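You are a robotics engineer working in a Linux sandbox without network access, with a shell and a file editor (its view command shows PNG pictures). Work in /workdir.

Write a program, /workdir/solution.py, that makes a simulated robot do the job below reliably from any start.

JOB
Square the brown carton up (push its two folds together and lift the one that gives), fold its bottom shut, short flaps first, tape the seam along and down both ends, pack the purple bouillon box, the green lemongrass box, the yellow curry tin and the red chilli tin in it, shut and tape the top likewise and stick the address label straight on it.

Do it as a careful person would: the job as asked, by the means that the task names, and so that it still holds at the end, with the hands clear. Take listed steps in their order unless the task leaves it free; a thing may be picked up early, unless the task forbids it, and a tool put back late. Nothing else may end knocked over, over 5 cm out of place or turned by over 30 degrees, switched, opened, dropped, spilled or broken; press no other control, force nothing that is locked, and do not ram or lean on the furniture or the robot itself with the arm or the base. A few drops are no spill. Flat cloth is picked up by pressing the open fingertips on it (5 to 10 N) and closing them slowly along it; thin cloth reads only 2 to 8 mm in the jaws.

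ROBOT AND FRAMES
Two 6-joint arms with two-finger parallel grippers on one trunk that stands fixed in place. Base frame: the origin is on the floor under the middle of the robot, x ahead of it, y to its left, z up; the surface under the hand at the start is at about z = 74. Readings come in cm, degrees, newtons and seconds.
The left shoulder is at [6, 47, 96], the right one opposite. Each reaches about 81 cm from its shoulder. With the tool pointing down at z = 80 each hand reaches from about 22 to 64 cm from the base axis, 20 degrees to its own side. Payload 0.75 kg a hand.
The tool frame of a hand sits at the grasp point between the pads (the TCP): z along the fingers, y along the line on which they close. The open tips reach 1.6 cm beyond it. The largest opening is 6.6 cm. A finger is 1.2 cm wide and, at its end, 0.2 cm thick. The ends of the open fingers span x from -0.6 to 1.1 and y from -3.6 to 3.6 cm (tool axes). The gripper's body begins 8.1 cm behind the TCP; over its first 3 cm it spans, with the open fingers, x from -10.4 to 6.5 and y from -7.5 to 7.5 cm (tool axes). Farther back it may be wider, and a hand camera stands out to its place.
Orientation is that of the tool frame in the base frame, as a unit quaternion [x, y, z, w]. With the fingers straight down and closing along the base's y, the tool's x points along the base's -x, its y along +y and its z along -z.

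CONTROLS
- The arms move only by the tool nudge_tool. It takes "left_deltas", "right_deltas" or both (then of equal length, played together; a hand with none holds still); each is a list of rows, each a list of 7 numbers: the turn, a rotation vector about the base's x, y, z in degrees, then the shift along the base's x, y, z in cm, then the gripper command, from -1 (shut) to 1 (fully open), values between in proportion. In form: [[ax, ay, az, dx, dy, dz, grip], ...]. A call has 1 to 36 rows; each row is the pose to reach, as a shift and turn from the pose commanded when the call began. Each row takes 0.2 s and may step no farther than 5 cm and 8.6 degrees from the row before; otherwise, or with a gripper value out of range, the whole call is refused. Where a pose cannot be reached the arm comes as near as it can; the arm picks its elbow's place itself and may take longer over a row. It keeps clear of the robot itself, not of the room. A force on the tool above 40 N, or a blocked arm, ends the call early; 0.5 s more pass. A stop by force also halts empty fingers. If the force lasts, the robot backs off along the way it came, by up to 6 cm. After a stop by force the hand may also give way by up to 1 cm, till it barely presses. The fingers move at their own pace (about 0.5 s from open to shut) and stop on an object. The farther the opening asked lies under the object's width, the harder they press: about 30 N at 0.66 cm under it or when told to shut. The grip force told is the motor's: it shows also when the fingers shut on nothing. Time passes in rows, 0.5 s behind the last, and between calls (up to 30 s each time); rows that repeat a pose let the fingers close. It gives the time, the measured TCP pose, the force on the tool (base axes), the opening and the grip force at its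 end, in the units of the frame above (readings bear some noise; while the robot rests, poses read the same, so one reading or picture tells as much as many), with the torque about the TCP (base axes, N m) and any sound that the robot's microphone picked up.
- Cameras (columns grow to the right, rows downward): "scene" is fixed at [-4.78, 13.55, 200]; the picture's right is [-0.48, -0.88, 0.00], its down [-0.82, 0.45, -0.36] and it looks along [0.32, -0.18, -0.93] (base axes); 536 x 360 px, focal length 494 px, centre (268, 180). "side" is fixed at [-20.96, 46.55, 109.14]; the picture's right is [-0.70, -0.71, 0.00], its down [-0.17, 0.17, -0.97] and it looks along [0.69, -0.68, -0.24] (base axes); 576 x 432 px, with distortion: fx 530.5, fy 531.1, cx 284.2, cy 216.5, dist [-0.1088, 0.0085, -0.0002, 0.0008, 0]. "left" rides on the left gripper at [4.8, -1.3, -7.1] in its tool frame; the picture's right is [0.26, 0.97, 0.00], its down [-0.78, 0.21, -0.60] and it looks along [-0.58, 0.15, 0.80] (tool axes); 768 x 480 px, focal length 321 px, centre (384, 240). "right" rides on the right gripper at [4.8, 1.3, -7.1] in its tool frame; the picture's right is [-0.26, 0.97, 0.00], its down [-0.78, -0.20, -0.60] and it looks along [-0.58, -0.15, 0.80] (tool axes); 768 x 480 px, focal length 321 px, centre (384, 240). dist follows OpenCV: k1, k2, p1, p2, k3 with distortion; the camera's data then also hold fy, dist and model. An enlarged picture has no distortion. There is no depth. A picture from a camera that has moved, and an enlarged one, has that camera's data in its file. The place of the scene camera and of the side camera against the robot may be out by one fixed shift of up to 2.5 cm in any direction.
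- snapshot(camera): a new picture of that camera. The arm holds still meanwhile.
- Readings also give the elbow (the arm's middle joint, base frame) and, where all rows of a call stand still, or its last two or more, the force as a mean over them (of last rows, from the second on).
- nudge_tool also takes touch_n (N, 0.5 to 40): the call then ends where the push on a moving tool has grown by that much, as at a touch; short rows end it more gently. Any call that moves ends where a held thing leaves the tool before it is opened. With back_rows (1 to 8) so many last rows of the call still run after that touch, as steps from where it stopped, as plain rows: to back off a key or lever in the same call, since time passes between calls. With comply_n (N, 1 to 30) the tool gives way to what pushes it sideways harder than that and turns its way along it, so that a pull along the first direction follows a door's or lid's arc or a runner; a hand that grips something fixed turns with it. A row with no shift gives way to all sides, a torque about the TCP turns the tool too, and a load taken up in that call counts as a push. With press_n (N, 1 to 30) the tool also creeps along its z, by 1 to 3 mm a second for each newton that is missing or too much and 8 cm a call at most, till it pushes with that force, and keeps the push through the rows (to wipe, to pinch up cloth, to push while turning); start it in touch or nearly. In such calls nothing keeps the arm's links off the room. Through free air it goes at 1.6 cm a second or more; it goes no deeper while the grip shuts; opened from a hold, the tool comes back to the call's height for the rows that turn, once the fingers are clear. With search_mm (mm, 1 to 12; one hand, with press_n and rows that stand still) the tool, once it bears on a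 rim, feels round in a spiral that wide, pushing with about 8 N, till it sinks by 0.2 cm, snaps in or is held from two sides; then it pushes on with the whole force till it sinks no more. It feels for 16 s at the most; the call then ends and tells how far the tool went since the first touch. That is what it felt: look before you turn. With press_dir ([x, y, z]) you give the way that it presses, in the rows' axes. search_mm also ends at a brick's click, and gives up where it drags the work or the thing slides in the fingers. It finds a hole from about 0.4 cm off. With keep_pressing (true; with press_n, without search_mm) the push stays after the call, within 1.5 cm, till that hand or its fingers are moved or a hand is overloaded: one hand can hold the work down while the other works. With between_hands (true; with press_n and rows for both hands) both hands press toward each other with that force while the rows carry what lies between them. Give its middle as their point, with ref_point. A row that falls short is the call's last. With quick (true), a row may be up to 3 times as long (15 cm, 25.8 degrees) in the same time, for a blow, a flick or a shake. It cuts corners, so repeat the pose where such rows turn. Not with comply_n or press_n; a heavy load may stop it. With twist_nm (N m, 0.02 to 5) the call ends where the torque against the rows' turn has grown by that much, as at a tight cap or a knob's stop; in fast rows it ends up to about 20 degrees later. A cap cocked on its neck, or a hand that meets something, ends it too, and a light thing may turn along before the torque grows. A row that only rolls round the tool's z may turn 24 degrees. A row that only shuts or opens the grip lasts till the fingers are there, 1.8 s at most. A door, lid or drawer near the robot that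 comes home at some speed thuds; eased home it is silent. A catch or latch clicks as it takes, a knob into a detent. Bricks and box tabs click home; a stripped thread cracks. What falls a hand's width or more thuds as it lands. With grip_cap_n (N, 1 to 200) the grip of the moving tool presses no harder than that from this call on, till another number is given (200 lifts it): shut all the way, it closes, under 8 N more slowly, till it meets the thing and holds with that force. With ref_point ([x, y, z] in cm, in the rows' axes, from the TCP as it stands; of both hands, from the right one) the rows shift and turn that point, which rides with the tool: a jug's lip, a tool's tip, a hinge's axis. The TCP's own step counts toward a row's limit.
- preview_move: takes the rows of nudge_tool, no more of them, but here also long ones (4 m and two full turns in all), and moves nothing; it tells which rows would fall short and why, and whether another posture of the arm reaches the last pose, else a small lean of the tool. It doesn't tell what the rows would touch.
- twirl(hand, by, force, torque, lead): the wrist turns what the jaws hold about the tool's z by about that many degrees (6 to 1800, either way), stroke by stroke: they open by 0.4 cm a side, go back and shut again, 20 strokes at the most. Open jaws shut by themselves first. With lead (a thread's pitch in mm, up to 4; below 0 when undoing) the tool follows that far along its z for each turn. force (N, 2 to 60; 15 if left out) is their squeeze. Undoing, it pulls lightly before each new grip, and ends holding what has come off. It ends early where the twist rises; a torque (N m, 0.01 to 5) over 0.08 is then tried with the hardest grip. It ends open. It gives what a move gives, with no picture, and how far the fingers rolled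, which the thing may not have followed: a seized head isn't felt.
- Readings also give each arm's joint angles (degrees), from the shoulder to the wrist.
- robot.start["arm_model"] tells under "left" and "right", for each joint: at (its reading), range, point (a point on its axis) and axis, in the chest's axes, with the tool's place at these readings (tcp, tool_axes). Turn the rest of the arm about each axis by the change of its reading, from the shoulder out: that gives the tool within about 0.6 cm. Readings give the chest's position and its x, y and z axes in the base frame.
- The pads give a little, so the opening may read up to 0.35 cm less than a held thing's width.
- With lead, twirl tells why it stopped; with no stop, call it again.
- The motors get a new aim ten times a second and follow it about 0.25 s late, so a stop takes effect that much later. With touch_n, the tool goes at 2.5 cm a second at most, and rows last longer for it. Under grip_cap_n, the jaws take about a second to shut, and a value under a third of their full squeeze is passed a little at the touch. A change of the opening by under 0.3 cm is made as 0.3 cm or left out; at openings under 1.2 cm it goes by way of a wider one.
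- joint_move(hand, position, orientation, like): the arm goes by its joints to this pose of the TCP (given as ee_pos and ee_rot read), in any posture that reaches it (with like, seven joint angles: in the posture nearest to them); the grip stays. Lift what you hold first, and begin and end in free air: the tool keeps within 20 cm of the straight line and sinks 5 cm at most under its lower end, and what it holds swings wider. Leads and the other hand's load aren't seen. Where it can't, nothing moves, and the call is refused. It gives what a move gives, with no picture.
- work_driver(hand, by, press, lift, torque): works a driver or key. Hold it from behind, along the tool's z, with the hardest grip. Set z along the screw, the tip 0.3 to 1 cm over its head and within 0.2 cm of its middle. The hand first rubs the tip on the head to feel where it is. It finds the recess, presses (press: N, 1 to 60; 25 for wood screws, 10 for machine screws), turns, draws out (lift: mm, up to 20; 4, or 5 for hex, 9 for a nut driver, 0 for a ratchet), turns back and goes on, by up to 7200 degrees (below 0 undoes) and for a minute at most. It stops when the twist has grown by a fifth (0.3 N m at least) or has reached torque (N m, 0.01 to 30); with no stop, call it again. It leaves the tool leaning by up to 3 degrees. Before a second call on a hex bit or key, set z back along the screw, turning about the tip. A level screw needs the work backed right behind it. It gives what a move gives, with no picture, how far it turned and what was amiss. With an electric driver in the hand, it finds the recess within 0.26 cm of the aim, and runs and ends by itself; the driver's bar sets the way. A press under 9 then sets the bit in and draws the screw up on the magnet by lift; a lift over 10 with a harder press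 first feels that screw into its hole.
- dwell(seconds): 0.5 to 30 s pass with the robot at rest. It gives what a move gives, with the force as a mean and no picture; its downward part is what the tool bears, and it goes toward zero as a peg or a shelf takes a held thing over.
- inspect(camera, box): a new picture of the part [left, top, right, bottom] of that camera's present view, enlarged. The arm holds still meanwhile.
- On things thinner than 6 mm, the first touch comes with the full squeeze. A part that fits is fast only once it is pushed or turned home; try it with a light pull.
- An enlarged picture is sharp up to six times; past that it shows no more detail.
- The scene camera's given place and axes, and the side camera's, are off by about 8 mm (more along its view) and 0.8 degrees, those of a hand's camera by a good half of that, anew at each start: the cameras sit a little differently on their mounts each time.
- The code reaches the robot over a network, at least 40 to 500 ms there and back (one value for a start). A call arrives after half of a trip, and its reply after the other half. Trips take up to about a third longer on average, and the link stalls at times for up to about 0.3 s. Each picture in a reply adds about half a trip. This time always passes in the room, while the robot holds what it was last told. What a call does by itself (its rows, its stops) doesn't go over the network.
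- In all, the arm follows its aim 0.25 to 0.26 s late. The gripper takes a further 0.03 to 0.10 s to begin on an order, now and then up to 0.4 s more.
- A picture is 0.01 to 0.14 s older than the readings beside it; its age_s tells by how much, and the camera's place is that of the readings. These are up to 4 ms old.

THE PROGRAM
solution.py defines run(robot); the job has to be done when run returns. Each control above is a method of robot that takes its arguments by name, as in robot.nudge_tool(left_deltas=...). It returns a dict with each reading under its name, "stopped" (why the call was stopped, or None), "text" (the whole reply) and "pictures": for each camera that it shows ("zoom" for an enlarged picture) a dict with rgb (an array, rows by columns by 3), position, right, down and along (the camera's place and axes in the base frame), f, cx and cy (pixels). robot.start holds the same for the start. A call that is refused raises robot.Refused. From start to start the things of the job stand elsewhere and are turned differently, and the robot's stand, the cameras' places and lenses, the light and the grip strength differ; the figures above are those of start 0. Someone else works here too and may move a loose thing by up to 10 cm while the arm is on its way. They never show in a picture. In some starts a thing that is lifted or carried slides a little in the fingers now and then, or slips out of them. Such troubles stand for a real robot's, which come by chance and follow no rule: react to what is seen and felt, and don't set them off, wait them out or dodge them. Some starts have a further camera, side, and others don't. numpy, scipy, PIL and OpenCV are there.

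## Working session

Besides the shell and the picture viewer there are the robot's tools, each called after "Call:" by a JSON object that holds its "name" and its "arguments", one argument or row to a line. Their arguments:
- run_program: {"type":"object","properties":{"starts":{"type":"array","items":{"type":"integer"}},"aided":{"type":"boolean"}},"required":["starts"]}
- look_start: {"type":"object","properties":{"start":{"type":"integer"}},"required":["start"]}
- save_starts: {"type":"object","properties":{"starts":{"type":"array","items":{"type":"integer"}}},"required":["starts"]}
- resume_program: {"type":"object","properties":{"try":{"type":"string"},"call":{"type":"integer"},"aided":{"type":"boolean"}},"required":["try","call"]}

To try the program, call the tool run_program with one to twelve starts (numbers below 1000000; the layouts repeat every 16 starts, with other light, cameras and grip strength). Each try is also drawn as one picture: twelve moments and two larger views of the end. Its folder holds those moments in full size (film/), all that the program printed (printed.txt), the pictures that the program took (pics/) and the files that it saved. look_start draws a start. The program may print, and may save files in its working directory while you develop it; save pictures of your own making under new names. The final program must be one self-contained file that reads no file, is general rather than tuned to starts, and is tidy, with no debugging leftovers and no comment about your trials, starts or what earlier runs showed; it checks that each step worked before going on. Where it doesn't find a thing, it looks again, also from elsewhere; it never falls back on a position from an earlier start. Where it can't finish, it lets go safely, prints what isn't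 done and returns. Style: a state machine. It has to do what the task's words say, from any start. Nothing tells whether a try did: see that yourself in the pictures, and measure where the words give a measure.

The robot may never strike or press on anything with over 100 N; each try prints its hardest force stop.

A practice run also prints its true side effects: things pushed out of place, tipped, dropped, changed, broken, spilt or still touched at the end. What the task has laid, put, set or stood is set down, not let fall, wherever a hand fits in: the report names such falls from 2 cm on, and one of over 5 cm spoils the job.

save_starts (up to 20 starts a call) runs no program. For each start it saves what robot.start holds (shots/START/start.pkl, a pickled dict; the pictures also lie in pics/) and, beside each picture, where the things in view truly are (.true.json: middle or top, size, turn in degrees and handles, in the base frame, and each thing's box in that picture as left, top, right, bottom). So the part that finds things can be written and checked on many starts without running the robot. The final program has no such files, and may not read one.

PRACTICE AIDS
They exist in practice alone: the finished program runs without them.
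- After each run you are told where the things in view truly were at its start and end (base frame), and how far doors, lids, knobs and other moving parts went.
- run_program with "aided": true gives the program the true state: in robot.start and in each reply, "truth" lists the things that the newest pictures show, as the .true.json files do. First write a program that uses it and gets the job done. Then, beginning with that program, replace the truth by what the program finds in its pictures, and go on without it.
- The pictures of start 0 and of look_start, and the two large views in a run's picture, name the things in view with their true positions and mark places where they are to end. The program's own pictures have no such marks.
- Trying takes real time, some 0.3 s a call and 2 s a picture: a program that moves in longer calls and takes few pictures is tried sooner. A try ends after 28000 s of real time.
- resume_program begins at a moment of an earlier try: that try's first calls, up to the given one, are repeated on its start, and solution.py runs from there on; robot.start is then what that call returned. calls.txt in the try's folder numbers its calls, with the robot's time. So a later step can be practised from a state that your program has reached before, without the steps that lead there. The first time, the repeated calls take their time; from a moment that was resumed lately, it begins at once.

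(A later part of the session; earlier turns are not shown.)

Call:
{"name": "run_program", "arguments": {
  "starts": [194,205,206,207,208,209,210,211,212,213],
  "aided": true
}}

```text
start 194: the program ran to its end; ended at 1169 s after 719 calls; force stops 0; side effects: none; picture: runs/170_start194/film.png
truly, at the start (base frame, cm): brown carton middle [41.9, -12.9, 74.2], turned -96.0 degrees; purple bouillon box middle [27.1, 11.5, 75.6], turned -2.0 degrees; brown carton inside top [37.4, -12.4, 81.8], turned -96.0 degrees; green lemongrass box middle [29.8, 23.0, 75.7], turned 155.0 degrees; yellow curry tin middle [44.5, 10.6, 75.9], turned -79.0 degrees; red chilli tin middle [46.4, 19.6, 75.8], turned -160.0 degrees; address label middle [55.1, 8.5, 81.5], turned -84.0 degrees; brown carton left bottom flap middle [33.8, -8.4, 74.8], turned to 0.0 degrees (shut 90.0, open 0.0); brown carton front bottom flap middle [33.0, -11.9, 74.2], turned to 0.0 degrees (shut 90.0, open 0.0); brown carton left wall middle [42.3, -9.4, 74.8], turned to 2.0 degrees (shut 90.0, open 0.0); brown carton back bottom flap middle [31.4, -26.8, 75.1], turned to 0.0 degrees (shut 90.0, open 0.0); brown carton right bottom flap middle [31.4, -30.3, 74.4], turned to -0.0 degrees (shut 90.0, open 0.0); brown carton back wall middle [40.2, -27.8, 75.1], turned to 178.0 degrees (shut 90.0, open 0.0); brown carton left top flap middle [50.7, -10.3, 74.8], turned to 0.0 degrees (shut 90.0, open 0.0); brown carton front top flap middle [50.7, -13.8, 74.2], turned to 0.0 degrees (shut 90.0, open 0.0); blue toothpick holder middle [26.2, 33.5, 76.9], turned -90.0 degrees
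truly, at the end (base frame, cm): brown carton middle [46.4, -7.5, 79.2], turned -46.0 degrees; purple bouillon box middle [43.5, -10.3, 76.3], turned -43.0 degrees; brown carton inside top [40.8, -12.8, 74.8], turned -46.0 degrees; green lemongrass box middle [38.4, -15.4, 76.4], turned -46.0 degrees; yellow curry tin middle [44.3, -9.3, 79.8], turned -9.0 degrees; red chilli tin middle [38.8, -15.5, 79.9], turned 93.0 degrees; address label middle [43.5, -11.0, 84.6], turned -137.0 degrees; wooden leg middle [36.1, -80.0, 78.0], turned -90.0 degrees; green dip pot middle [26.2, 57.2, 75.8], turned -90.0 degrees; broth cup lid middle [33.4, 53.0, 75.4], turned -90.0 degrees; thumb nut middle [35.6, -85.7, 74.6], turned -90.0 degrees; steel drip dish middle [49.6, -63.5, 75.0], turned -90.0 degrees; brass flame cover middle [28.1, -88.8, 74.9], turned -90.0 degrees; yellow dip pot middle [26.2, 48.5, 75.8], turned -90.0 degrees; black support ring middle [50.1, -79.5, 74.5], turned -90.0 degrees; red tape gun middle [46.3, -49.5, 76.9], turned -12.0 degrees
truly, parts that move: brown carton left bottom flap turns from 90 (shut) to 0 (open) degrees: 0 at the start, 0 to 156.7 on the way, 89.7 at the end; brown carton front bottom flap turns from 90 (shut) to 0 (open) degrees: 0 at the start, 0 to 90.4 on the way, 90 at the end; brown carton left wall turns from 90 (shut) to 0 (open) degrees: 2 at the start, 2 to 135 on the way, 87.5 at the end; brown carton back bottom flap turns from 90 (shut) to 0 (open) degrees: 0 at the start, -29.2 to 90.5 on the way, 90 at the end; brown carton right bottom flap turns from 90 (shut) to 0 (open) degrees: -0 at the start, -0.1 to 157.5 on the way, 89.7 at the end; brown carton back wall turns from 90 (shut) to 0 (open) degrees: 178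 at the start, 45 to 178 on the way, 92.5 at the end; brown carton left top flap turns from 90 (shut) to 0 (open) degrees: 0 at the start, 0 to 154.2 on the way, 95.8 at the end; brown carton front top flap turns from 90 (shut) to 0 (open) degrees: 0 at the start, -53.2 to 90.5 on the way, 90.5 at the end
The carton is packed, taped and labelled.

start 205: the program ran to its end; ended at 1447 s after 981 calls; force stops 0; side effects: none; picture: runs/170_start205/film.png
truly, at the start (base frame, cm): purple bouillon box middle [33.8, -0.9, 75.6], turned 157.0 degrees; brown carton inside top [38.3, -24.2, 81.8], turned -82.0 degrees; green lemongrass box middle [32.9, 10.7, 75.7], turned -48.0 degrees; yellow curry tin middle [44.5, -6.1, 75.9], turned -116.0 degrees; red chilli tin middle [52.9, 10.4, 75.8], turned -53.0 degrees; address label middle [61.4, 6.8, 81.5], turned -93.0 degrees; brown carton left wall middle [42.2, -20.1, 74.8], turned to 2.0 degrees (shut 90.0, open 0.0); brown carton back wall middle [44.9, -38.4, 75.1], turned to 178.0 degrees (shut 90.0, open 0.0); brown carton front top flap middle [51.5, -22.3, 74.2], turned to 0.0 degrees (shut 90.0, open 0.0); brown carton left top flap middle [50.6, -18.9, 74.8], turned to 0.0 degrees (shut 90.0, open 0.0); brown carton front bottom flap middle [33.9, -24.9, 74.2], turned to 0.0 degrees (shut 90.0, open 0.0); brown carton left bottom flap middle [33.8, -21.4, 74.8], turned to 0.0 degrees (shut 90.0, open 0.0); green dip pot middle [31.2, 47.2, 75.8], turned -90.0 degrees; brown carton back top flap middle [53.7, -37.1, 75.1], turned to 0.0 degrees (shut 90.0, open 0.0); brown carton back bottom flap middle [36.1, -39.7, 75.1], turned to 0.0 degrees (shut 90.0, open 0.0); brown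 carton right wall middle [45.4, -41.9, 74.4], turned to 2.0 degrees (shut 90.0, open 0.0)
truly, at the end (base frame, cm): brown carton middle [47.2, -7.1, 79.2], turned -44.0 degrees; purple bouillon box middle [44.8, -10.1, 76.3], turned 133.0 degrees; brown carton inside top [41.9, -12.7, 74.8], turned -44.0 degrees; green lemongrass box middle [38.4, -14.3, 76.3], turned 139.0 degrees; yellow curry tin middle [45.5, -9.4, 79.8], turned 137.0 degrees; red chilli tin middle [39.8, -15.5, 79.7], turned -137.0 degrees; address label middle [44.9, -11.1, 84.5], turned -134.0 degrees; wooden leg middle [41.1, -73.2, 78.0], turned -90.0 degrees; wooden leg middle [41.1, -78.8, 78.0], turned -90.0 degrees; wooden leg middle [41.1, -84.4, 78.0], turned -90.0 degrees; thumb nut middle [34.1, -82.5, 74.6], turned -90.0 degrees; wooden leg middle [41.1, -90.0, 78.0], turned -90.0 degrees; green dip pot middle [31.2, 47.2, 75.8], turned -90.0 degrees; snuffer lid middle [32.1, -90.4, 75.1], turned -90.0 degrees; steel drip dish middle [54.6, -73.5, 75.0], turned -90.0 degrees; broth cup lid middle [38.4, 43.0, 75.4], turned -90.0 degrees
truly, parts that move: brown carton left wall turns from 90 (shut) to 0 (open) degrees: 2 at the start, 2 to 135 on the way, 87.5 at the end; brown carton back wall turns from 90 (shut) to 0 (open) degrees: 178 at the start, 45 to 178 on the way, 92.5 at the end; brown carton front top flap turns from 90 (shut) to 0 (open) degrees: 0 at the start, -53.1 to 90.4 on the way, 90.3 at the end; brown carton left top flap turns from 90 (shut) to 0 (open) degrees: 0 at the start, 0 to 139 on the way, 90.2 at the end; brown carton front bottom flap turns from 90 (shut) to 0 (open) degrees: 0 at the start, -0.5 to 90.4 on the way, 90 at the end; brown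 carton left bottom flap turns from 90 (shut) to 0 (open) degrees: 0 at the start, 0 to 151.6 on the way, 89.7 at the end; brown carton back top flap turns from 90 (shut) to 0 (open) degrees: 0 at the start, -53.9 to 90.5 on the way, 90.3 at the end; brown carton back bottom flap turns from 90 (shut) to 0 (open) degrees: 0 at the start, -23.9 to 90.5 on the way, 90 at the end
stand_up: the back flap is not between the fingers
pack: the green lemongrass box is not where it was
pack: the green lemongrass box is not where it was
The carton is packed, taped and labelled.

start 206: the program ran to its end; ended at 1172 s after 808 calls; force stops 0; side effects: none; picture: runs/170_start206/film.png
truly, at the start (base frame, cm): brown carton middle [45.7, -15.0, 74.2], turned -107.0 degrees; purple bouillon box middle [33.1, 17.8, 75.6], turned -164.0 degrees; brown carton inside top [41.4, -13.7, 81.8], turned -107.0 degrees; green lemongrass box middle [38.8, 5.1, 75.7], turned -9.0 degrees; yellow curry tin middle [50.1, 3.6, 75.9], turned 94.0 degrees; red chilli tin middle [54.8, 19.6, 75.8], turned -161.0 degrees; address label middle [59.1, 6.7, 81.5], turned -92.0 degrees; blue toothpick holder middle [31.2, 33.5, 76.9], turned -90.0 degrees; brown carton left bottom flap middle [38.6, -9.2, 74.8], turned to 0.0 degrees (shut 90.0, open 0.0); brown carton front bottom flap middle [37.2, -12.4, 74.2], turned to 0.0 degrees (shut 90.0, open 0.0); black pepper shaker middle [38.4, 36.5, 76.8], turned -90.0 degrees; brown carton back bottom flap middle [32.9, -26.8, 75.1], turned to 0.0 degrees (shut 90.0, open 0.0); label feeder middle [61.7, 6.6, 77.7], turned -92.0 degrees; brown carton left wall middle [46.7, -11.6, 74.8], turned to 2.0 degrees (shut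 90.0, open 0.0); small sherry glass middle [31.2, 40.5, 76.8], turned -90.0 degrees; brown carton back wall middle [41.4, -29.3, 75.1], turned to 178.0 degrees (shut 90.0, open 0.0)
truly, at the end (base frame, cm): brown carton middle [46.9, -7.7, 79.2], turned -40.0 degrees; purple bouillon box middle [44.3, -10.1, 76.3], turned -40.0 degrees; brown carton inside top [42.0, -13.6, 74.8], turned -40.0 degrees; green lemongrass box middle [39.8, -16.2, 76.4], turned 139.0 degrees; yellow curry tin middle [45.1, -9.9, 79.8], turned -139.0 degrees; red chilli tin middle [40.1, -16.2, 79.9], turned 99.0 degrees; address label middle [44.7, -11.8, 84.5], turned -129.0 degrees; wooden leg middle [41.1, -68.8, 78.0], turned -90.0 degrees; wooden leg middle [41.1, -74.4, 78.0], turned -90.0 degrees; wooden leg middle [41.1, -63.2, 78.0], turned -90.0 degrees; wooden leg middle [41.1, -80.0, 78.0], turned -90.0 degrees; green dip pot middle [31.2, 57.2, 75.8], turned -90.0 degrees; broth cup lid middle [38.4, 53.0, 75.4], turned -90.0 degrees; yellow dip pot middle [31.2, 48.5, 75.8], turned -90.0 degrees; thumb nut middle [40.6, -85.7, 74.6], turned -90.0 degrees; brass flame cover middle [33.1, -88.8, 74.9], turned -90.0 degrees
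truly, parts that move: brown carton left bottom flap turns from 90 (shut) to 0 (open) degrees: 0 at the start, 0 to 156.9 on the way, 89.7 at the end; brown carton front bottom flap turns from 90 (shut) to 0 (open) degrees: 0 at the start, -1.5 to 90.3 on the way, 90 at the end; brown carton back bottom flap turns from 90 (shut) to 0 (open) degrees: 0 at the start, -25.8 to 90.5 on the way, 90 at the end; brown carton left wall turns from 90 (shut) to 0 (open) degrees: 2 at the start, 2 to 135 on the way, 87.6 at the end; brown carton back wall turns from 90 (shut) to 0 (open) degrees: 178 at the start, 45 to 178 on the way, 92.4 at the end; brown carton left top flap turns from 90 (shut) to 0 (open) degrees: 0 at the start, 0 to 159.3 on the way, 96.3 at the end; brown carton front top flap turns from 90 (shut) to 0 (open) degrees: 0 at the start, -53.4 to 90.5 on the way, 90.5 at the end; brown carton back top flap turns from 90 (shut) to 0 (open) degrees: 0 at the start, -53.6 to 90.4 on the way, 90.3 at the end
The carton is packed, taped and labelled.

start 207: the program ran to its end; ended at 1054 s after 783 calls; force stops 0; side effects: none; picture: runs/170_start207/film.png
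truly, at the start (base frame, cm): brown carton middle [45.5, -8.9, 74.2], turned -102.0 degrees; purple bouillon box middle [31.0, 7.4, 75.6], turned 2.0 degrees; brown carton inside top [41.2, -8.0, 81.8], turned -102.0 degrees; green lemongrass box middle [35.3, 17.6, 75.7], turned 170.0 degrees; yellow curry tin middle [47.6, 11.3, 75.9], turned 104.0 degrees; red chilli tin middle [47.9, 21.3, 75.8], turned 159.0 degrees; address label middle [58.3, 16.7, 81.5], turned -80.0 degrees; brown carton left bottom flap middle [37.9, -3.8, 74.8], turned to 0.0 degrees (shut 90.0, open 0.0); brown carton front bottom flap middle [36.8, -7.2, 74.2], turned to 0.0 degrees (shut 90.0, open 0.0); brown carton back bottom flap middle [33.8, -21.8, 75.1], turned to 0.0 degrees (shut 90.0, open 0.0); brown carton left wall middle [46.2, -5.5, 74.8], turned to 2.0 degrees (shut 90.0, open 0.0); brown carton back wall middle [42.5, -23.6, 75.1], turned to 178.0 degrees (shut 90.0, open 0.0); brown carton right bottom flap middle [33.5, -25.4, 74.4], turned to -0.0 degrees (shut 90.0, open 0.0); brown carton right wall middle [41.8, -27.1, 74.4], turned to 2.0 degrees (shut 90.0, open 0.0); brown carton left top flap middle [54.6, -7.2, 74.8], turned to 0.0 degrees (shut 90.0, open 0.0); brown carton front top flap middle [54.2, -10.7, 74.2], turned to 0.0 degrees (shut 90.0, open 0.0)
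truly, at the end (base frame, cm): brown carton middle [47.0, -7.1, 79.2], turned -47.0 degrees; purple bouillon box middle [44.5, -9.6, 76.3], turned 139.0 degrees; brown carton inside top [41.4, -12.4, 74.8], turned -47.0 degrees; green lemongrass box middle [38.6, -14.4, 76.4], turned -47.0 degrees; yellow curry tin middle [45.3, -10.1, 79.8], turned 15.0 degrees; red chilli tin middle [39.3, -15.1, 79.9], turned 67.0 degrees; address label middle [43.9, -10.9, 84.5], turned -138.0 degrees; wooden leg middle [36.1, -68.8, 78.0], turned -90.0 degrees; wooden leg middle [36.1, -63.2, 78.0], turned -90.0 degrees; wooden leg middle [36.1, -80.0, 78.0], turned -90.0 degrees; thumb nut middle [29.1, -66.9, 74.6], turned -90.0 degrees; thumb nut middle [29.2, -61.3, 74.6], turned -91.0 degrees; green dip pot middle [26.2, 57.2, 75.8], turned -90.0 degrees; broth cup lid middle [33.4, 53.0, 75.4], turned -90.0 degrees; thumb nut middle [35.6, -85.7, 74.6], turned -90.0 degrees; steel drip dish middle [49.6, -63.5, 75.0], turned -90.0 degrees
truly, parts that move: brown carton left bottom flap turns from 90 (shut) to 0 (open) degrees: 0 at the start, 0 to 154.8 on the way, 89.7 at the end; brown carton front bottom flap turns from 90 (shut) to 0 (open) degrees: 0 at the start, -1.5 to 90.3 on the way, 90 at the end; brown carton back bottom flap turns from 90 (shut) to 0 (open) degrees: 0 at the start, -24.1 to 90.5 on the way, 90 at the end; brown carton left wall turns from 90 (shut) to 0 (open) degrees: 2 at the start, 2 to 135 on the way, 87.5 at the end; brown carton back wall turns from 90 (shut) to 0 (open) degrees: 178 at the start, 45 to 178 on the way, 92.5 at the end; brown carton right bottom flap turns from 90 (shut) to 0 (open) degrees: -0 at the start, -0.1 to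 158.3 on the way, 89.7 at the end; brown carton right wall turns from 90 (shut) to 0 (open) degrees: 2 at the start, 2 to 88.4 on the way, 87.5 at the end; brown carton left top flap turns from 90 (shut) to 0 (open) degrees: 0 at the start, -0.2 to 139 on the way, 90 at the end
return_gun: stopped in row 10 (right hand): the held thing left the tool; the commanded pose is now the measured one
pack: stopped in row 4 (right hand): the held thing left the tool; the commanded pose is now the measured one
pack: stopped in row 4 (right hand): the held thing left the tool; the commanded pose is now the measured one
The carton is packed, taped and labelled.

start 208: the program ran to its end; ended at 1334 s after 822 calls; force stops 0; side effects: none; picture: runs/170_start208/film.png
truly, at the start (base frame, cm): brown carton middle [40.6, -16.9, 74.2], turned -94.0 degrees; purple bouillon box middle [26.2, 4.3, 75.6], turned 63.0 degrees; brown carton inside top [36.1, -16.6, 81.8], turned -94.0 degrees; green lemongrass box middle [30.8, 15.3, 75.7], turned -166.0 degrees; yellow curry tin middle [44.7, 1.9, 75.9], turned -104.0 degrees; red chilli tin middle [35.7, 1.9, 75.8], turned -130.0 degrees; address label middle [54.2, 8.5, 81.5], turned -88.0 degrees; brown carton front bottom flap middle [31.7, -16.2, 74.2], turned to 0.0 degrees (shut 90.0, open 0.0); brown carton back bottom flap middle [30.5, -31.2, 75.1], turned to 0.0 degrees (shut 90.0, open 0.0); brown carton back wall middle [39.4, -31.9, 75.1], turned to 178.0 degrees (shut 90.0, open 0.0); brown carton left bottom flap middle [32.4, -12.8, 74.8], turned to 0.0 degrees (shut 90.0, open 0.0); brown carton left wall middle [40.8, -13.4, 74.8], turned to 2.0 degrees (shut 90.0, open 0.0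); brown carton front top flap middle [49.4, -17.6, 74.2], turned to 0.0 degrees (shut 90.0, open 0.0); brown carton back top flap middle [48.2, -32.5, 75.1], turned to 0.0 degrees (shut 90.0, open 0.0); brown carton left top flap middle [49.3, -14.1, 74.8], turned to 0.0 degrees (shut 90.0, open 0.0); blue toothpick holder middle [26.2, 28.5, 76.9], turned -90.0 degrees
truly, at the end (base frame, cm): brown carton middle [47.2, -7.7, 79.2], turned -43.0 degrees; purple bouillon box middle [45.4, -10.5, 76.3], turned -49.0 degrees; brown carton inside top [42.0, -13.3, 74.8], turned -43.0 degrees; green lemongrass box middle [40.0, -16.0, 76.4], turned 138.0 degrees; yellow curry tin middle [45.4, -9.8, 79.8], turned -157.0 degrees; red chilli tin middle [40.1, -15.8, 79.9], turned -174.0 degrees; address label middle [44.6, -11.8, 84.5], turned -133.0 degrees; wooden leg middle [36.1, -68.2, 78.0], turned -90.0 degrees; wooden leg middle [36.1, -73.8, 78.0], turned -90.0 degrees; wooden leg middle [36.1, -79.4, 78.0], turned -90.0 degrees; thumb nut middle [29.1, -66.3, 74.6], turned -90.0 degrees; thumb nut middle [29.1, -71.9, 74.6], turned -90.0 degrees; wooden leg middle [36.1, -85.0, 78.0], turned -90.0 degrees; thumb nut middle [29.1, -77.5, 74.6], turned -90.0 degrees; green dip pot middle [26.2, 52.2, 75.8], turned -90.0 degrees; snuffer lid middle [27.1, -85.4, 75.1], turned -90.0 degrees
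truly, parts that move: brown carton front bottom flap turns from 90 (shut) to 0 (open) degrees: 0 at the start, -1.5 to 90.4 on the way, 90 at the end; brown carton back bottom flap turns from 90 (shut) to 0 (open) degrees: 0 at the start, -30.9 to 90.4 on the way, 90 at the end; brown carton back wall turns from 90 (shut) to 0 (open) degrees: 178 at the start, 45 to 178 on the way, 92.5 at the end; brown carton left bottom flap turns from 90 (shut) to 0 (open) degrees: 0 at the start, -1.2 to 155.8 on the way, 89.7 at the end; brown carton left wall turns from 90 (shut) to 0 (open) degrees: 2 at the start, 2 to 135 on the way, 87.5 at the end; brown carton front top flap turns from 90 (shut) to 0 (open) degrees: 0 at the start, -52.9 to 90.4 on the way, 90.4 at the end; brown carton back top flap turns from 90 (shut) to 0 (open) degrees: 0 at the start, -53.1 to 90.5 on the way, 90.3 at the end; brown carton left top flap turns from 90 (shut) to 0 (open) degrees: 0 at the start, 0 to 156.5 on the way, 90.6 at the end
stand_up: stopped in row 10 (right hand): the held thing left the tool; the commanded pose is now the measured one
The carton is packed, taped and labelled.

start 209: the program ran to its end; ended at 1069 s after 753 calls; force stops 0; side effects: none; picture: runs/170_start209/film.png
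truly, at the start (base frame, cm): brown carton middle [32.6, -17.5, 74.2], turned -98.0 degrees; purple bouillon box middle [30.4, 2.6, 75.6], turned 13.0 degrees; brown carton inside top [28.1, -16.8, 81.8], turned -98.0 degrees; green lemongrass box middle [33.7, 12.2, 75.7], turned -3.0 degrees; yellow curry tin middle [43.0, 2.7, 75.9], turned -91.0 degrees; red chilli tin middle [45.0, 14.2, 75.8], turned 139.0 degrees; address label middle [57.8, 9.5, 81.5], turned -85.0 degrees; brown carton left wall middle [33.0, -14.0, 74.8], turned to 2.0 degrees (shut 90.0, open 0.0); brown carton left bottom flap middle [24.6, -12.8, 74.8], turned to 0.0 degrees (shut 90.0, open 0.0); brown carton front bottom flap middle [23.7, -16.2, 74.2], turned to 0.0 degrees (shut 90.0, open 0.0); brown carton left top flap middle [41.4, -15.1, 74.8], turned to 0.0 degrees (shut 90.0, open 0.0); brown carton front top flap middle [41.4, -18.7, 74.2], turned to 0.0 degrees (shut 90.0, open 0.0); brown carton back wall middle [30.5, -32.3, 75.1], turned to 178.0 degrees (shut 90.0, open 0.0); blue toothpick holder middle [26.2, 28.5, 76.9], turned -90.0 degrees; brown carton back bottom flap middle [21.7, -31.1, 75.1], turned to 0.0 degrees (shut 90.0, open 0.0); black pepper shaker middle [33.4, 31.5, 76.8], turned -90.0 degrees
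truly, at the end (base frame, cm): brown carton middle [47.6, -7.3, 79.2], turned -44.0 degrees; purple bouillon box middle [45.4, -9.7, 76.3], turned 142.0 degrees; brown carton inside top [42.2, -12.8, 74.8], turned -44.0 degrees; green lemongrass box middle [39.8, -14.9, 76.4], turned 136.0 degrees; yellow curry tin middle [45.1, -10.2, 79.8], turned -98.0 degrees; red chilli tin middle [39.1, -15.6, 79.9], turned -145.0 degrees; address label middle [45.1, -11.0, 84.6], turned -134.0 degrees; wooden leg middle [36.1, -68.2, 78.0], turned -90.0 degrees; wooden leg middle [36.1, -73.8, 78.0], turned -90.0 degrees; wooden leg middle [36.1, -79.4, 78.0], turned -90.0 degrees; thumb nut middle [29.1, -66.3, 74.6], turned -90.0 degrees; thumb nut middle [29.1, -71.9, 74.6], turned -90.0 degrees; wooden leg middle [36.1, -85.0, 78.0], turned -90.0 degrees; thumb nut middle [29.1, -77.5, 74.6], turned -90.0 degrees; green dip pot middle [26.2, 52.2, 75.8], turned -90.0 degrees; steel drip dish middle [49.6, -68.5, 75.0], turned -90.0 degrees
truly, parts that move: brown carton left wall turns from 90 (shut) to 0 (open) degrees: 2 at the start, 2 to 135 on the way, 87.5 at the end; brown carton left bottom flap turns from 90 (shut) to 0 (open) degrees: 0 at the start, 0 to 154.5 on the way, 89.7 at the end; brown carton front bottom flap turns from 90 (shut) to 0 (open) degrees: 0 at the start, -1.2 to 90.3 on the way, 90 at the end; brown carton left top flap turns from 90 (shut) to 0 (open) degrees: 0 at the start, 0 to 139.1 on the way, 90 at the end; brown carton front top flap turns from 90 (shut) to 0 (open) degrees: 0 at the start, -53.4 to 90.4 on the way, 90.3 at the end; brown carton back wall turns from 90 (shut) to 0 (open) degrees: 178 at the start, 45 to 178 on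 the way, 92.5 at the end; brown carton back bottom flap turns from 90 (shut) to 0 (open) degrees: 0 at the start, -28.8 to 90.4 on the way, 90 at the end; brown carton back top flap turns from 90 (shut) to 0 (open) degrees: 0 at the start, -53.9 to 90.4 on the way, 90.3 at the end
The carton is packed, taped and labelled.

start 210: the program ran to its end; ended at 1520 s after 851 calls; force stops 0; side effects: none; picture: runs/170_start210/film.png
truly, at the start (base frame, cm): brown carton middle [41.9, -12.9, 74.2], turned -96.0 degrees; purple bouillon box middle [27.1, 11.5, 75.6], turned -2.0 degrees; brown carton inside top [37.4, -12.4, 81.8], turned -96.0 degrees; green lemongrass box middle [29.8, 23.0, 75.7], turned 155.0 degrees; yellow curry tin middle [44.5, 10.6, 75.9], turned -79.0 degrees; red chilli tin middle [46.4, 19.6, 75.8], turned -160.0 degrees; address label middle [55.1, 8.5, 81.5], turned -84.0 degrees; label feeder middle [57.6, 8.7, 77.7], turned -84.0 degrees; brown carton left bottom flap middle [33.8, -8.4, 74.8], turned to 0.0 degrees (shut 90.0, open 0.0); black pepper shaker middle [33.4, 36.5, 76.8], turned -90.0 degrees; blue toothpick holder middle [26.2, 33.5, 76.9], turned -90.0 degrees; brown carton front bottom flap middle [33.0, -11.9, 74.2], turned to 0.0 degrees (shut 90.0, open 0.0); brown carton left wall middle [42.3, -9.4, 74.8], turned to 2.0 degrees (shut 90.0, open 0.0); brown carton back bottom flap middle [31.4, -26.8, 75.1], turned to 0.0 degrees (shut 90.0, open 0.0); brown carton left top flap middle [50.7, -10.3, 74.8], turned to 0.0 degrees (shut 90.0, open 0.0); brown carton back wall middle [40.2, -27.8, 75.1], turned to 178.0 degrees (shut 90.0, open 0.0)
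truly, at the end (base frame, cm): brown carton middle [46.3, -7.1, 79.2], turned -43.0 degrees; purple bouillon box middle [43.7, -9.9, 76.3], turned -37.0 degrees; brown carton inside top [41.1, -12.7, 74.8], turned -43.0 degrees; green lemongrass box middle [39.0, -15.4, 76.4], turned -42.0 degrees; yellow curry tin middle [44.6, -9.3, 79.8], turned -142.0 degrees; red chilli tin middle [38.8, -15.2, 79.9], turned -81.0 degrees; address label middle [43.8, -10.9, 84.6], turned -132.0 degrees; wooden leg middle [36.1, -68.8, 78.0], turned -90.0 degrees; wooden leg middle [36.1, -74.4, 78.0], turned -90.0 degrees; wooden leg middle [36.1, -63.2, 78.0], turned -90.0 degrees; wooden leg middle [36.1, -80.0, 78.0], turned -90.0 degrees; thumb nut middle [29.1, -66.9, 74.6], turned -90.0 degrees; thumb nut middle [29.1, -72.5, 74.6], turned -90.0 degrees; thumb nut middle [29.1, -61.3, 74.6], turned -90.0 degrees; green dip pot middle [26.2, 57.2, 75.8], turned -90.0 degrees; snuffer lid middle [27.1, -80.4, 75.1], turned -90.0 degrees
truly, parts that move: brown carton left bottom flap turns from 90 (shut) to 0 (open) degrees: 0 at the start, 0 to 155.4 on the way, 89.7 at the end; brown carton front bottom flap turns from 90 (shut) to 0 (open) degrees: 0 at the start, -0.5 to 90.4 on the way, 90 at the end; brown carton left wall turns from 90 (shut) to 0 (open) degrees: 2 at the start, 2 to 135 on the way, 87.5 at the end; brown carton back bottom flap turns from 90 (shut) to 0 (open) degrees: 0 at the start, -29.7 to 90.5 on the way, 90 at the end; brown carton left top flap turns from 90 (shut) to 0 (open) degrees: 0 at the start, 0 to 155.7 on the way, 94.4 at the end; brown carton back wall turns from 90 (shut) to 0 (open) degrees: 178 at the start, 45 to 178 on the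 way, 92.5 at the end; brown carton front top flap turns from 90 (shut) to 0 (open) degrees: 0 at the start, -53.6 to 90.5 on the way, 90.4 at the end; brown carton back top flap turns from 90 (shut) to 0 (open) degrees: 0 at the start, -54 to 90.4 on the way, 90.3 at the end
hang_gun: cannot see how the gun hangs
hang_gun: cannot see how the gun hangs
hang_gun: cannot see how the gun hangs
The carton is packed, taped and labelled.

start 211: the program ran to its end; ended at 1124 s after 770 calls; force stops 0; side effects: none; picture: runs/170_start211/film.png
truly, at the start (base frame, cm): brown carton middle [37.2, -6.6, 74.2], turned -88.0 degrees; purple bouillon box middle [46.4, 21.8, 75.6], turned 165.0 degrees; brown carton inside top [32.7, -6.7, 81.8], turned -88.0 degrees; green lemongrass box middle [31.7, 21.8, 75.7], turned -159.0 degrees; yellow curry tin middle [35.4, 10.9, 75.9], turned 41.0 degrees; red chilli tin middle [56.0, -1.8, 75.8], turned 156.0 degrees; address label middle [58.0, 18.8, 81.5], turned -80.0 degrees; brown carton left bottom flap middle [28.6, -3.3, 74.8], turned to 0.0 degrees (shut 90.0, open 0.0); brown carton front bottom flap middle [28.3, -6.8, 74.2], turned to 0.0 degrees (shut 90.0, open 0.0); brown carton left wall middle [37.1, -3.0, 74.8], turned to 2.0 degrees (shut 90.0, open 0.0); brown carton back bottom flap middle [28.8, -21.8, 75.1], turned to 0.0 degrees (shut 90.0, open 0.0); blue toothpick holder middle [26.2, 38.5, 76.9], turned -90.0 degrees; label feeder middle [60.5, 19.2, 77.7], turned -80.0 degrees; black pepper shaker middle [33.4, 41.5, 76.8], turned -90.0 degrees; brown carton back wall middle [37.7, -21.5, 75.1], turned to 178.0 degrees (shut 90.0, open 0.0); brown carton left top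 flap middle [45.6, -2.8, 74.8], turned to 0.0 degrees (shut 90.0, open 0.0)
truly, at the end (base frame, cm): brown carton middle [46.9, -7.8, 79.2], turned -42.0 degrees; purple bouillon box middle [44.6, -11.2, 76.3], turned 135.0 degrees; brown carton inside top [41.7, -13.5, 74.8], turned -42.0 degrees; green lemongrass box middle [39.9, -16.4, 76.4], turned 137.0 degrees; yellow curry tin middle [44.7, -9.7, 79.8], turned 138.0 degrees; red chilli tin middle [39.7, -16.2, 79.9], turned -38.0 degrees; address label middle [43.6, -11.7, 84.5], turned -132.0 degrees; wooden leg middle [36.1, -69.4, 78.0], turned -90.0 degrees; wooden leg middle [36.1, -63.8, 78.0], turned -90.0 degrees; wooden leg middle [36.1, -75.0, 78.0], turned -90.0 degrees; wooden leg middle [36.1, -58.2, 78.0], turned -90.0 degrees; green dip pot middle [26.2, 62.2, 75.8], turned -90.0 degrees; thumb nut middle [29.1, -67.5, 74.6], turned -90.0 degrees; thumb nut middle [29.1, -61.9, 74.6], turned -90.0 degrees; snuffer lid middle [27.1, -75.4, 75.1], turned -90.0 degrees; broth cup lid middle [33.4, 58.0, 75.4], turned -90.0 degrees
truly, parts that move: brown carton left bottom flap turns from 90 (shut) to 0 (open) degrees: 0 at the start, 0 to 156.3 on the way, 89.7 at the end; brown carton front bottom flap turns from 90 (shut) to 0 (open) degrees: 0 at the start, -0.5 to 90.4 on the way, 90 at the end; brown carton left wall turns from 90 (shut) to 0 (open) degrees: 2 at the start, 2 to 135 on the way, 87.5 at the end; brown carton back bottom flap turns from 90 (shut) to 0 (open) degrees: 0 at the start, -31.6 to 90.4 on the way, 90 at the end; brown carton back wall turns from 90 (shut) to 0 (open) degrees: 178 at the start, 45 to 178 on the way, 92.5 at the end; brown carton left top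 flap turns from 90 (shut) to 0 (open) degrees: 0 at the start, 0 to 156.2 on the way, 93 at the end; brown carton front top flap turns from 90 (shut) to 0 (open) degrees: 0 at the start, -54 to 90.4 on the way, 90.4 at the end; brown carton back top flap turns from 90 (shut) to 0 (open) degrees: 0 at the start, -54.1 to 90.4 on the way, 90.3 at the end
pack: the purple bouillon box is not where it was
The carton is packed, taped and labelled.

start 212: the program ran to its end; ended at 1077 s after 743 calls; force stops 0; side effects: none; picture: runs/170_start212/film.png
truly, at the start (base frame, cm): brown carton middle [38.2, -7.2, 74.2], turned -80.0 degrees; purple bouillon box middle [37.1, 15.9, 75.6], turned -93.0 degrees; brown carton inside top [33.8, -8.0, 81.8], turned -80.0 degrees; green lemongrass box middle [35.2, 26.6, 75.7], turned -9.0 degrees; yellow curry tin middle [47.3, 11.6, 75.9], turned 154.0 degrees; red chilli tin middle [47.1, 21.9, 75.8], turned 43.0 degrees; address label middle [57.5, 16.6, 81.5], turned -80.0 degrees; brown carton left bottom flap middle [29.2, -5.3, 74.8], turned to 0.0 degrees (shut 90.0, open 0.0); brown carton front bottom flap middle [29.4, -8.8, 74.2], turned to 0.0 degrees (shut 90.0, open 0.0); brown carton back bottom flap middle [32.1, -23.6, 75.1], turned to 0.0 degrees (shut 90.0, open 0.0); brown carton left wall middle [37.5, -3.8, 74.8], turned to 2.0 degrees (shut 90.0, open 0.0); brown carton back wall middle [40.8, -22.0, 75.1], turned to 178.0 degrees (shut 90.0, open 0.0); brown carton left top flap middle [45.9, -2.3, 74.8], turned to 0.0 degrees (shut 90.0, open 0.0); brown carton front top flap middle [46.9, -5.7, 74.2], turned to 0.0 degrees (shut 90.0, open 0.0); brown carton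 back top flap middle [49.6, -20.4, 75.1], turned to 0.0 degrees (shut 90.0, open 0.0); blue toothpick holder middle [31.2, 38.5, 76.9], turned -90.0 degrees
truly, at the end (base frame, cm): brown carton middle [46.8, -8.4, 79.2], turned -44.0 degrees; purple bouillon box middle [44.8, -11.0, 76.3], turned -50.0 degrees; brown carton inside top [41.5, -13.9, 74.8], turned -44.0 degrees; green lemongrass box middle [39.6, -16.8, 76.4], turned -44.0 degrees; yellow curry tin middle [45.0, -10.6, 79.8], turned -130.0 degrees; red chilli tin middle [39.2, -16.8, 79.9], turned 122.0 degrees; address label middle [43.9, -12.1, 84.5], turned -134.0 degrees; wooden leg middle [41.1, -69.4, 78.0], turned -90.0 degrees; wooden leg middle [41.1, -63.8, 78.0], turned -90.0 degrees; wooden leg middle [41.1, -75.0, 78.0], turned -90.0 degrees; wooden leg middle [41.1, -58.2, 78.0], turned -90.0 degrees; thumb nut middle [34.1, -67.5, 74.6], turned -90.0 degrees; snuffer lid middle [32.1, -75.4, 75.1], turned -90.0 degrees; thumb nut middle [34.1, -61.9, 74.6], turned -90.0 degrees; broth cup lid middle [38.4, 58.0, 75.4], turned -90.0 degrees; yellow dip pot middle [31.2, 53.5, 75.8], turned -90.0 degrees
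truly, parts that move: brown carton left bottom flap turns from 90 (shut) to 0 (open) degrees: 0 at the start, 0 to 154 on the way, 89.7 at the end; brown carton front bottom flap turns from 90 (shut) to 0 (open) degrees: 0 at the start, -1.5 to 90.4 on the way, 90 at the end; brown carton back bottom flap turns from 90 (shut) to 0 (open) degrees: 0 at the start, -27.8 to 90.5 on the way, 90 at the end; brown carton left wall turns from 90 (shut) to 0 (open) degrees: 2 at the start, 2 to 135 on the way, 87.5 at the end; brown carton back wall turns from 90 (shut) to 0 (open) degrees: 178 at the start, 45 to 178 on the way, 92.5 at the end; brown carton left top flap turns from 90 (shut) to 0 (open) degrees: 0 at the start, 0 to 154.1 on the way, 93.2 at the end; brown carton front top flap turns from 90 (shut) to 0 (open) degrees: 0 at the start, -53.1 to 90.4 on the way, 90.4 at the end; brown carton back top flap turns from 90 (shut) to 0 (open) degrees: 0 at the start, -53.1 to 90.5 on the way, 90.3 at the end
The carton is packed, taped and labelled.

start 213: the program ran to its end; ended at 1148 s after 775 calls; force stops 0; side effects: none; picture: runs/170_start213/film.png
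truly, at the start (base frame, cm): brown carton middle [37.3, -12.5, 74.2], turned -80.0 degrees; purple bouillon box middle [39.0, 12.4, 75.6], turned 7.0 degrees; brown carton inside top [32.9, -13.3, 81.8], turned -80.0 degrees; green lemongrass box middle [26.5, 11.8, 75.7], turned 120.0 degrees; yellow curry tin middle [43.1, 4.2, 75.9], turned -90.0 degrees; red chilli tin middle [56.9, -12.1, 75.8], turned -135.0 degrees; address label middle [57.0, 12.3, 81.5], turned -114.0 degrees; brown carton back wall middle [39.9, -27.3, 75.1], turned to 178.0 degrees (shut 90.0, open 0.0); brown carton back top flap middle [48.7, -25.7, 75.1], turned to 0.0 degrees (shut 90.0, open 0.0); brown carton back bottom flap middle [31.2, -28.8, 75.1], turned to 0.0 degrees (shut 90.0, open 0.0); brown carton front top flap middle [46.0, -11.0, 74.2], turned to 0.0 degrees (shut 90.0, open 0.0); brown carton left wall middle [36.7, -9.1, 74.8], turned to 2.0 degrees (shut 90.0, open 0.0); brown carton left top flap middle [45.0, -7.6, 74.8], turned to 0.0 degrees (shut 90.0, open 0.0); brown carton front bottom flap middle [28.5, -14.1, 74.2], turned to 0.0 degrees (shut 90.0, open 0.0); brown carton left bottom flap middle [28.3, -10.5, 74.8], turned to 0.0 degrees (shut 90.0, open 0.0); red tape gun middle [43.6, -45.1, 76.9], turned 10.0 degrees
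truly, at the end (base frame, cm): brown carton middle [47.8, -6.8, 79.2], turned -44.0 degrees; purple bouillon box middle [44.7, -8.9, 76.3], turned 143.0 degrees; brown carton inside top [42.4, -12.4, 74.8], turned -44.0 degrees; green lemongrass box middle [39.9, -14.7, 76.4], turned -45.0 degrees; yellow curry tin middle [45.7, -8.7, 79.8], turned 6.0 degrees; red chilli tin middle [40.3, -15.0, 79.9], turned 6.0 degrees; address label middle [44.8, -10.5, 84.5], turned -134.0 degrees; wooden leg middle [36.1, -68.2, 78.0], turned -90.0 degrees; wooden leg middle [36.1, -73.8, 78.0], turned -90.0 degrees; wooden leg middle [36.1, -79.4, 78.0], turned -90.0 degrees; thumb nut middle [29.1, -66.3, 74.6], turned -90.0 degrees; thumb nut middle [29.1, -71.9, 74.6], turned -90.0 degrees; wooden leg middle [36.1, -85.0, 78.0], turned -90.0 degrees; green dip pot middle [26.2, 52.2, 75.8], turned -90.0 degrees; steel drip dish middle [49.6, -68.5, 75.0], turned -90.0 degrees; broth cup lid middle [33.4, 48.0, 75.4], turned -90.0 degrees
truly, parts that move: brown carton back wall turns from 90 (shut) to 0 (open) degrees: 178 at the start, 45 to 178 on the way, 92.5 at the end; brown carton back top flap turns from 90 (shut) to 0 (open) degrees: 0 at the start, -53.6 to 90.4 on the way, 90.3 at the end; brown carton back bottom flap turns from 90 (shut) to 0 (open) degrees: 0 at the start, -30.5 to 90.5 on the way, 90 at the end; brown carton front top flap turns from 90 (shut) to 0 (open) degrees: 0 at the start, -52.9 to 90.4 on the way, 90.4 at the end; brown carton left wall turns from 90 (shut) to 0 (open) degrees: 2 at the start, 2 to 135 on the way, 87.5 at the end; brown carton left top flap turns from 90 (shut) to 0 (open) degrees: 0 at the start, 0 to 139.1 on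 the way, 90.2 at the end; brown carton front bottom flap turns from 90 (shut) to 0 (open) degrees: 0 at the start, 0 to 90.4 on the way, 90 at the end; brown carton left bottom flap turns from 90 (shut) to 0 (open) degrees: 0 at the start, 0 to 156.1 on the way, 89.7 at the end
The carton is packed, taped and labelled.
```

```bash
cd /workdir; sed -n '474,556p' src/p6_job.py; grep -n '^!!\|^==' runs/170_start210/log.txt; grep 'fit .* tape' runs/170_start210/log.txt | cut -c1-220
```

```text
    def gun_lift(self, home):
        """From the grip on the lying gun's handle: up, half round so that the camera is below, and tilted out."""
        arm, box = self.right, self.box
        grip, R = home[:3, 3], aim(-Z, home[:3, 0])
        aside = at(box.pose, (19, -3, box.top + 22))
        first, last = bearing(grip - arm.shoulder), bearing(aside - arm.shoulder)
        above = lambda t: arm.shoulder + heading(first + t * (last - first)) * 38 + Z * 21
        path = [pose(R, grip + (above(0) - grip) * (1 - cosd(a), 1 - cosd(a), sind(a))) for a in (20, 40, 60, 90)]
        path[0][:3, :3] = home[:3, :3]
        total = (box.state[2] - 90 - bearing(R[:, 0])) % 360 - 360 * (wrap(bearing(R[:, 0]) - first) < 0)
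        path += [pose(turn(Z, total * k / 4) @ R, above(k / 8)) for k in range(1, 5)]
        return path + [pose(box.pose[:3, :3] @ aim(tilt(Y, 55), -Y), aside)]

    def fetch_gun(self):
        """Lift the gun by its handle, so that it hangs nose down. Next to the carton the hand leans away from it."""
        arm, gun, self.taped = self.right, self.gun, False
        self.locate([gun], [arm])
        grip = lambda twist, roll: gun.pose @ pose(turn(X, roll) @ aim(-Z, heading(twist)), HANDLE + Z * (GUN_LEVEL + 0.1))
        path = lambda how: [shifted(grip(*how), Z * 9), grip(*how)] + self.gun_lift(grip(*how))

        def worth(how):
            room = distance(self.box.blocks(), np.vstack([at(T, arm.shapes[-1]) for T in path(how)[:2]])).min()
            return min(arm.plan(path(how))[0], 4) + 6 * min(room, 1.3) - norm(how) / 10
        how = max(product(range(-18, 17, 2), range(0, 19, 6)), key=worth)
        arm.grip(OPEN, hold=0)
        arm.goto(path(how))
        self.sight(gun, arm)
        arm.move(grip(*how), cm=1.5)
        arm.grip(0, grip_cap_n=200)
        if not 1.4 < arm.width < 3:
            raise Trouble('missed the gun\'s handle')
        if self.gun_home is None:
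            self.gun_home = grip(*how)
        self.gun_grip, self.put_back = pose(aim(V(cosd(GUN_ANGLE), 0, -sind(GUN_ANGLE)), X), HANDLE - Z * 0.4), self.lay_gun
        arm.move(path(how)[2:], deg=8, loaded=True, carrying=True)
        del self.hands.obstacles[gun.name]
        return 'hang_gun'

    def hang_gun(self):
        """Measure how the gun hangs; in a lighter grip, swivel it to the angle at which the arm reaches both ends of the carton."""
        arm, wrist = self.right, pose(p=-HAND * Z)
        show = self.with_gun(17, 2.5, 3)
        for swivels in range(3):
            arm.move(show, cm=2.5, deg=4, hold=3, loaded=True, carrying=True)
            if not self.see_gun(range(-30, 57, 2)):
                raise Trouble('cannot see how the gun hangs')
            miss = np.degrees(np.arccos(self.gun_grip[0, 2])) - GUN_ANGLE
            if abs(miss) < 5 or swivels == 2:
                break
            arm.grip(0, grip_cap_n=6)
            arm.move(show @ wrist @ pose(turn(Y, 15 * np.sign(miss) - 2)) @ inv(wrist), deg=3, hold=3, loaded=True, carrying=True)
            arm.grip(0, grip_cap_n=200)
            self.gun_grip = self.gun_grip @ pose(turn(Y, miss))
        self.sag = np.zeros(3)
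        self.roll((17, 2.5, 3), cm=1.5)
        self.see_gun()
        return 'tape'

    def with_gun(self, x, z, lean, push=0.0):
        """Tool pose that sets the roller at x and z and has it push along the seam; arm, wrist and pads give under that."""
        T = gun_pose(x, z, lean) @ self.gun_grip
        moment = push * (T[2, 3] - z) + 1.6 * (x - T[0, 3])
        return self.box.pose @ pose(turn(Y, -0.06 * moment) @ T[:3, :3], T[:3, 3] + V(0.39 * push, 0.14 * abs(push), self.box.top))

    def lean_in_reach(self, x, z):
        """The gun's lean beyond the left wall. The elbow must stay bent, as a straight arm reads its friction as a great force."""
        return next((lean for lean in range(58, 49, -1) if self.right.postures(self.with_gun(x, z, lean))[0][2] > 47), 49)

    def see_gun(self, swivels=(0, -3, 3)):
        """Fit the gun's pose in the hand, starting from the likeliest of some turns about the line between the pads; tells whether it is seen."""
        tool, G = self.right.pose, inv(self.gun_grip)
        views = [self.eyes.hand(self.left), self.eyes.scene(at(tool @ G, GUN_TAPE), 8)]
        model = lambda x: at(tool @ nudged(x, np.zeros(3)) @ G, GUN_TAPE)
        start = likeliest(views, 'tape', model, [V(0, 0, 0, 0, a, 0) for a in sorted(swivels, key=abs)])
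        fit = Fit(views, 'tape', model, start, (0.4, 0.3, 0.4, 1.5, 3, 1.5), 16)
        seen = fit.share > 0.17 and fit.count > 20
        if seen:
            self.gun_grip = inv(nudged(fit.x, np.zeros(3)) @ G)
            self.right.held = at(inv(self.gun_grip), GUN_TAPE.reshape(-1, 3)[::3])
        return seen

    def roll(self, *waypoints, borne=False, cm=0.6, deg=3):
        """Move the roller through places given as for with_gun; unless the carton bears it, note how far it trails."""
1:== survey at call None t 0 cpu 0
7:== calibrate at call 2 t 6 cpu 1
85:== take_stock at call 63 t 105 cpu 4
104:== make_room at call 63 t 105 cpu 5
132:== make_room at call 88 t 132 cpu 6
145:== stand_up at call 88 t 132 cpu 6
176:== square at call 122 t 193 cpu 7
198:== short_flaps at call 140 t 244 cpu 7
246:== long_flaps at call 173 t 306 cpu 9
275:== fetch_gun at call 196 t 347 cpu 10
287:== hang_gun at call 207 t 369 cpu 11
303:== tape at call 217 t 383 cpu 11
341:== return_gun at call 251 t 448 cpu 12
356:== find_gun at call 265 t 480 cpu 12
363:== check_tape at call 266 t 484 cpu 13
382:== turn_over at call 280 t 504 cpu 14
401:== open_top at call 294 t 537 cpu 15
450:== pack at call 329 t 597 cpu 16
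483:== pack at call 355 t 638 cpu 20
528:== pack at call 388 t 686 cpu 22
556:== pack at call 410 t 723 cpu 25
599:== pack at call 442 t 773 cpu 26
627:== pack at call 465 t 809 cpu 28
667:== pack at call 495 t 856 cpu 30
693:== pack at call 517 t 890 cpu 31
732:== short_flaps at call 547 t 936 cpu 32
781:== long_flaps at call 581 t 999 cpu 34
811:== fetch_gun at call 605 t 1043 cpu 35
823:== hang_gun at call 616 t 1064 cpu 36
833:!! hang_gun: cannot see how the gun hangs
852:== find_gun at call 640 t 1111 cpu 36
858:== hold_shut at call 640 t 1111 cpu 38
870:== fetch_gun at call 648 t 1124 cpu 39
882:== hang_gun at call 659 t 1148 cpu 41
892:!! hang_gun: cannot see how the gun hangs
911:== find_gun at call 683 t 1195 cpu 42
917:== hold_shut at call 683 t 1195 cpu 44
929:== fetch_gun at call 691 t 1209 cpu 45
941:== hang_gun at call 702 t 1232 cpu 47
951:!! hang_gun: cannot see how the gun hangs
970:== find_gun at call 726 t 1280 cpu 48
976:== hold_shut at call 726 t 1280 cpu 50
988:== fetch_gun at call 734 t 1294 cpu 51
1000:== hang_gun at call 745 t 1317 cpu 53
1016:== tape at call 755 t 1331 cpu 53
1054:== return_gun at call 789 t 1397 cpu 55
1069:== find_gun at call 803 t 1431 cpu 55
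1076:== check_tape at call 804 t 1434 cpu 57
1095:== stick_label at call 818 t 1456 cpu 58
1133:== check_label at call 849 t 1518 cpu 60
1139:!! The carton is packed, taped and labelled.
    fit 210_053 tape share 0.41 n 72 x[0.6 0.1 0.6 -0.3 13.2 0.6] sd 0.17 roll [56.4 -30.3 103.9] roller [50.3 -28.8 93.6] | gun [56.1, -28.6, 107.2] -119.0 t76
    fit 216_054 tape share 0.50 n 81 x[0.4 -0.1 -0.1 -0.9 -1.3 -0.1] sd 0.23 roll [57.5 -28.9 103.1] roller [52.9 -25.4 92.6] | gun [56.7, -27.8, 106.5] -37.0 t90
    fit 219_055 tape share 0.54 n 89 x[0.2 -0.5 0.2 -1.5 -0.3 0.4] sd 0.18 roll [57.9 -28.9 104.1] roller [53.2 -25.5 93.6] | gun [56.8, -27.6, 107.8] -46.0 t89
    fit 231_057 tape share 0.47 n 86 x[0.1 0. 0. 0.1 -0.1 -1.8] sd 0.22 roll [52.3 -23.8 105.1] roller [48.2 -21.1 94.2] | gun [50.9, -22.4, 108.7] -47.0 t89
    fit 619_125 tape share 0.00 n 0 x[0. 0. 0. 0. -10. 0.] sd 0.50 roll [58.2 -27.8 97.1] roller [55.2 -22.9 86.6] | gun [54.0, -30.2, 102.3] -129.0 t41
    fit 662_132 tape share 0.01 n 1 x[0. 0. -0. -0. -11.4 0. ] sd 0.46 roll [58.2 -27.6 97.2] roller [55.3 -22.5 86.7] | gun [54.1, -30.0, 101.8] -129.0 t45
    fit 705_139 tape share 0.00 n 0 x[0. 0. 0. 0. -12. 0.] sd 0.50 roll [58.2 -27.6 97.4] roller [55.5 -22.3 86.9] | gun [53.8, -30.1, 102.3] -129.0 t41
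    fit 748_146 tape share 0.21 n 40 x[0.3 0.2 0.5 -0.4 33.6 0. ] sd 0.18 roll [53.6 -32.1 98.3] roller [45.5 -32.6 89.5] | gun [54.3, -29.6, 101.2] -128.0 t55
    fit 754_147 tape share 0.49 n 77 x[1. 0. 0.2 -0.1 -1.5 -0.2] sd 0.20 roll [56.7 -28.9 96. ] roller [52.6 -25.2 85.3] | gun [56.0, -27.8, 99.4] -28.0 t91
    fit 757_148 tape share 0.52 n 91 x[0.4 -0.2 0.2 -0.6 -0.4 0.2] sd 0.20 roll [56.9 -29.1 96.7] roller [52.7 -25.4 86. ] | gun [56.1, -27.9, 100.5] -50.0 t90
    fit 769_150 tape share 0.49 n 88 x[-0. -0.1 -0. -0.1 0.1 -1.7] sd 0.24 roll [52. -23.9 98.2] roller [48.2 -20.8 87.2] | gun [50.9, -22.6, 101.9] -50.0 t89
```

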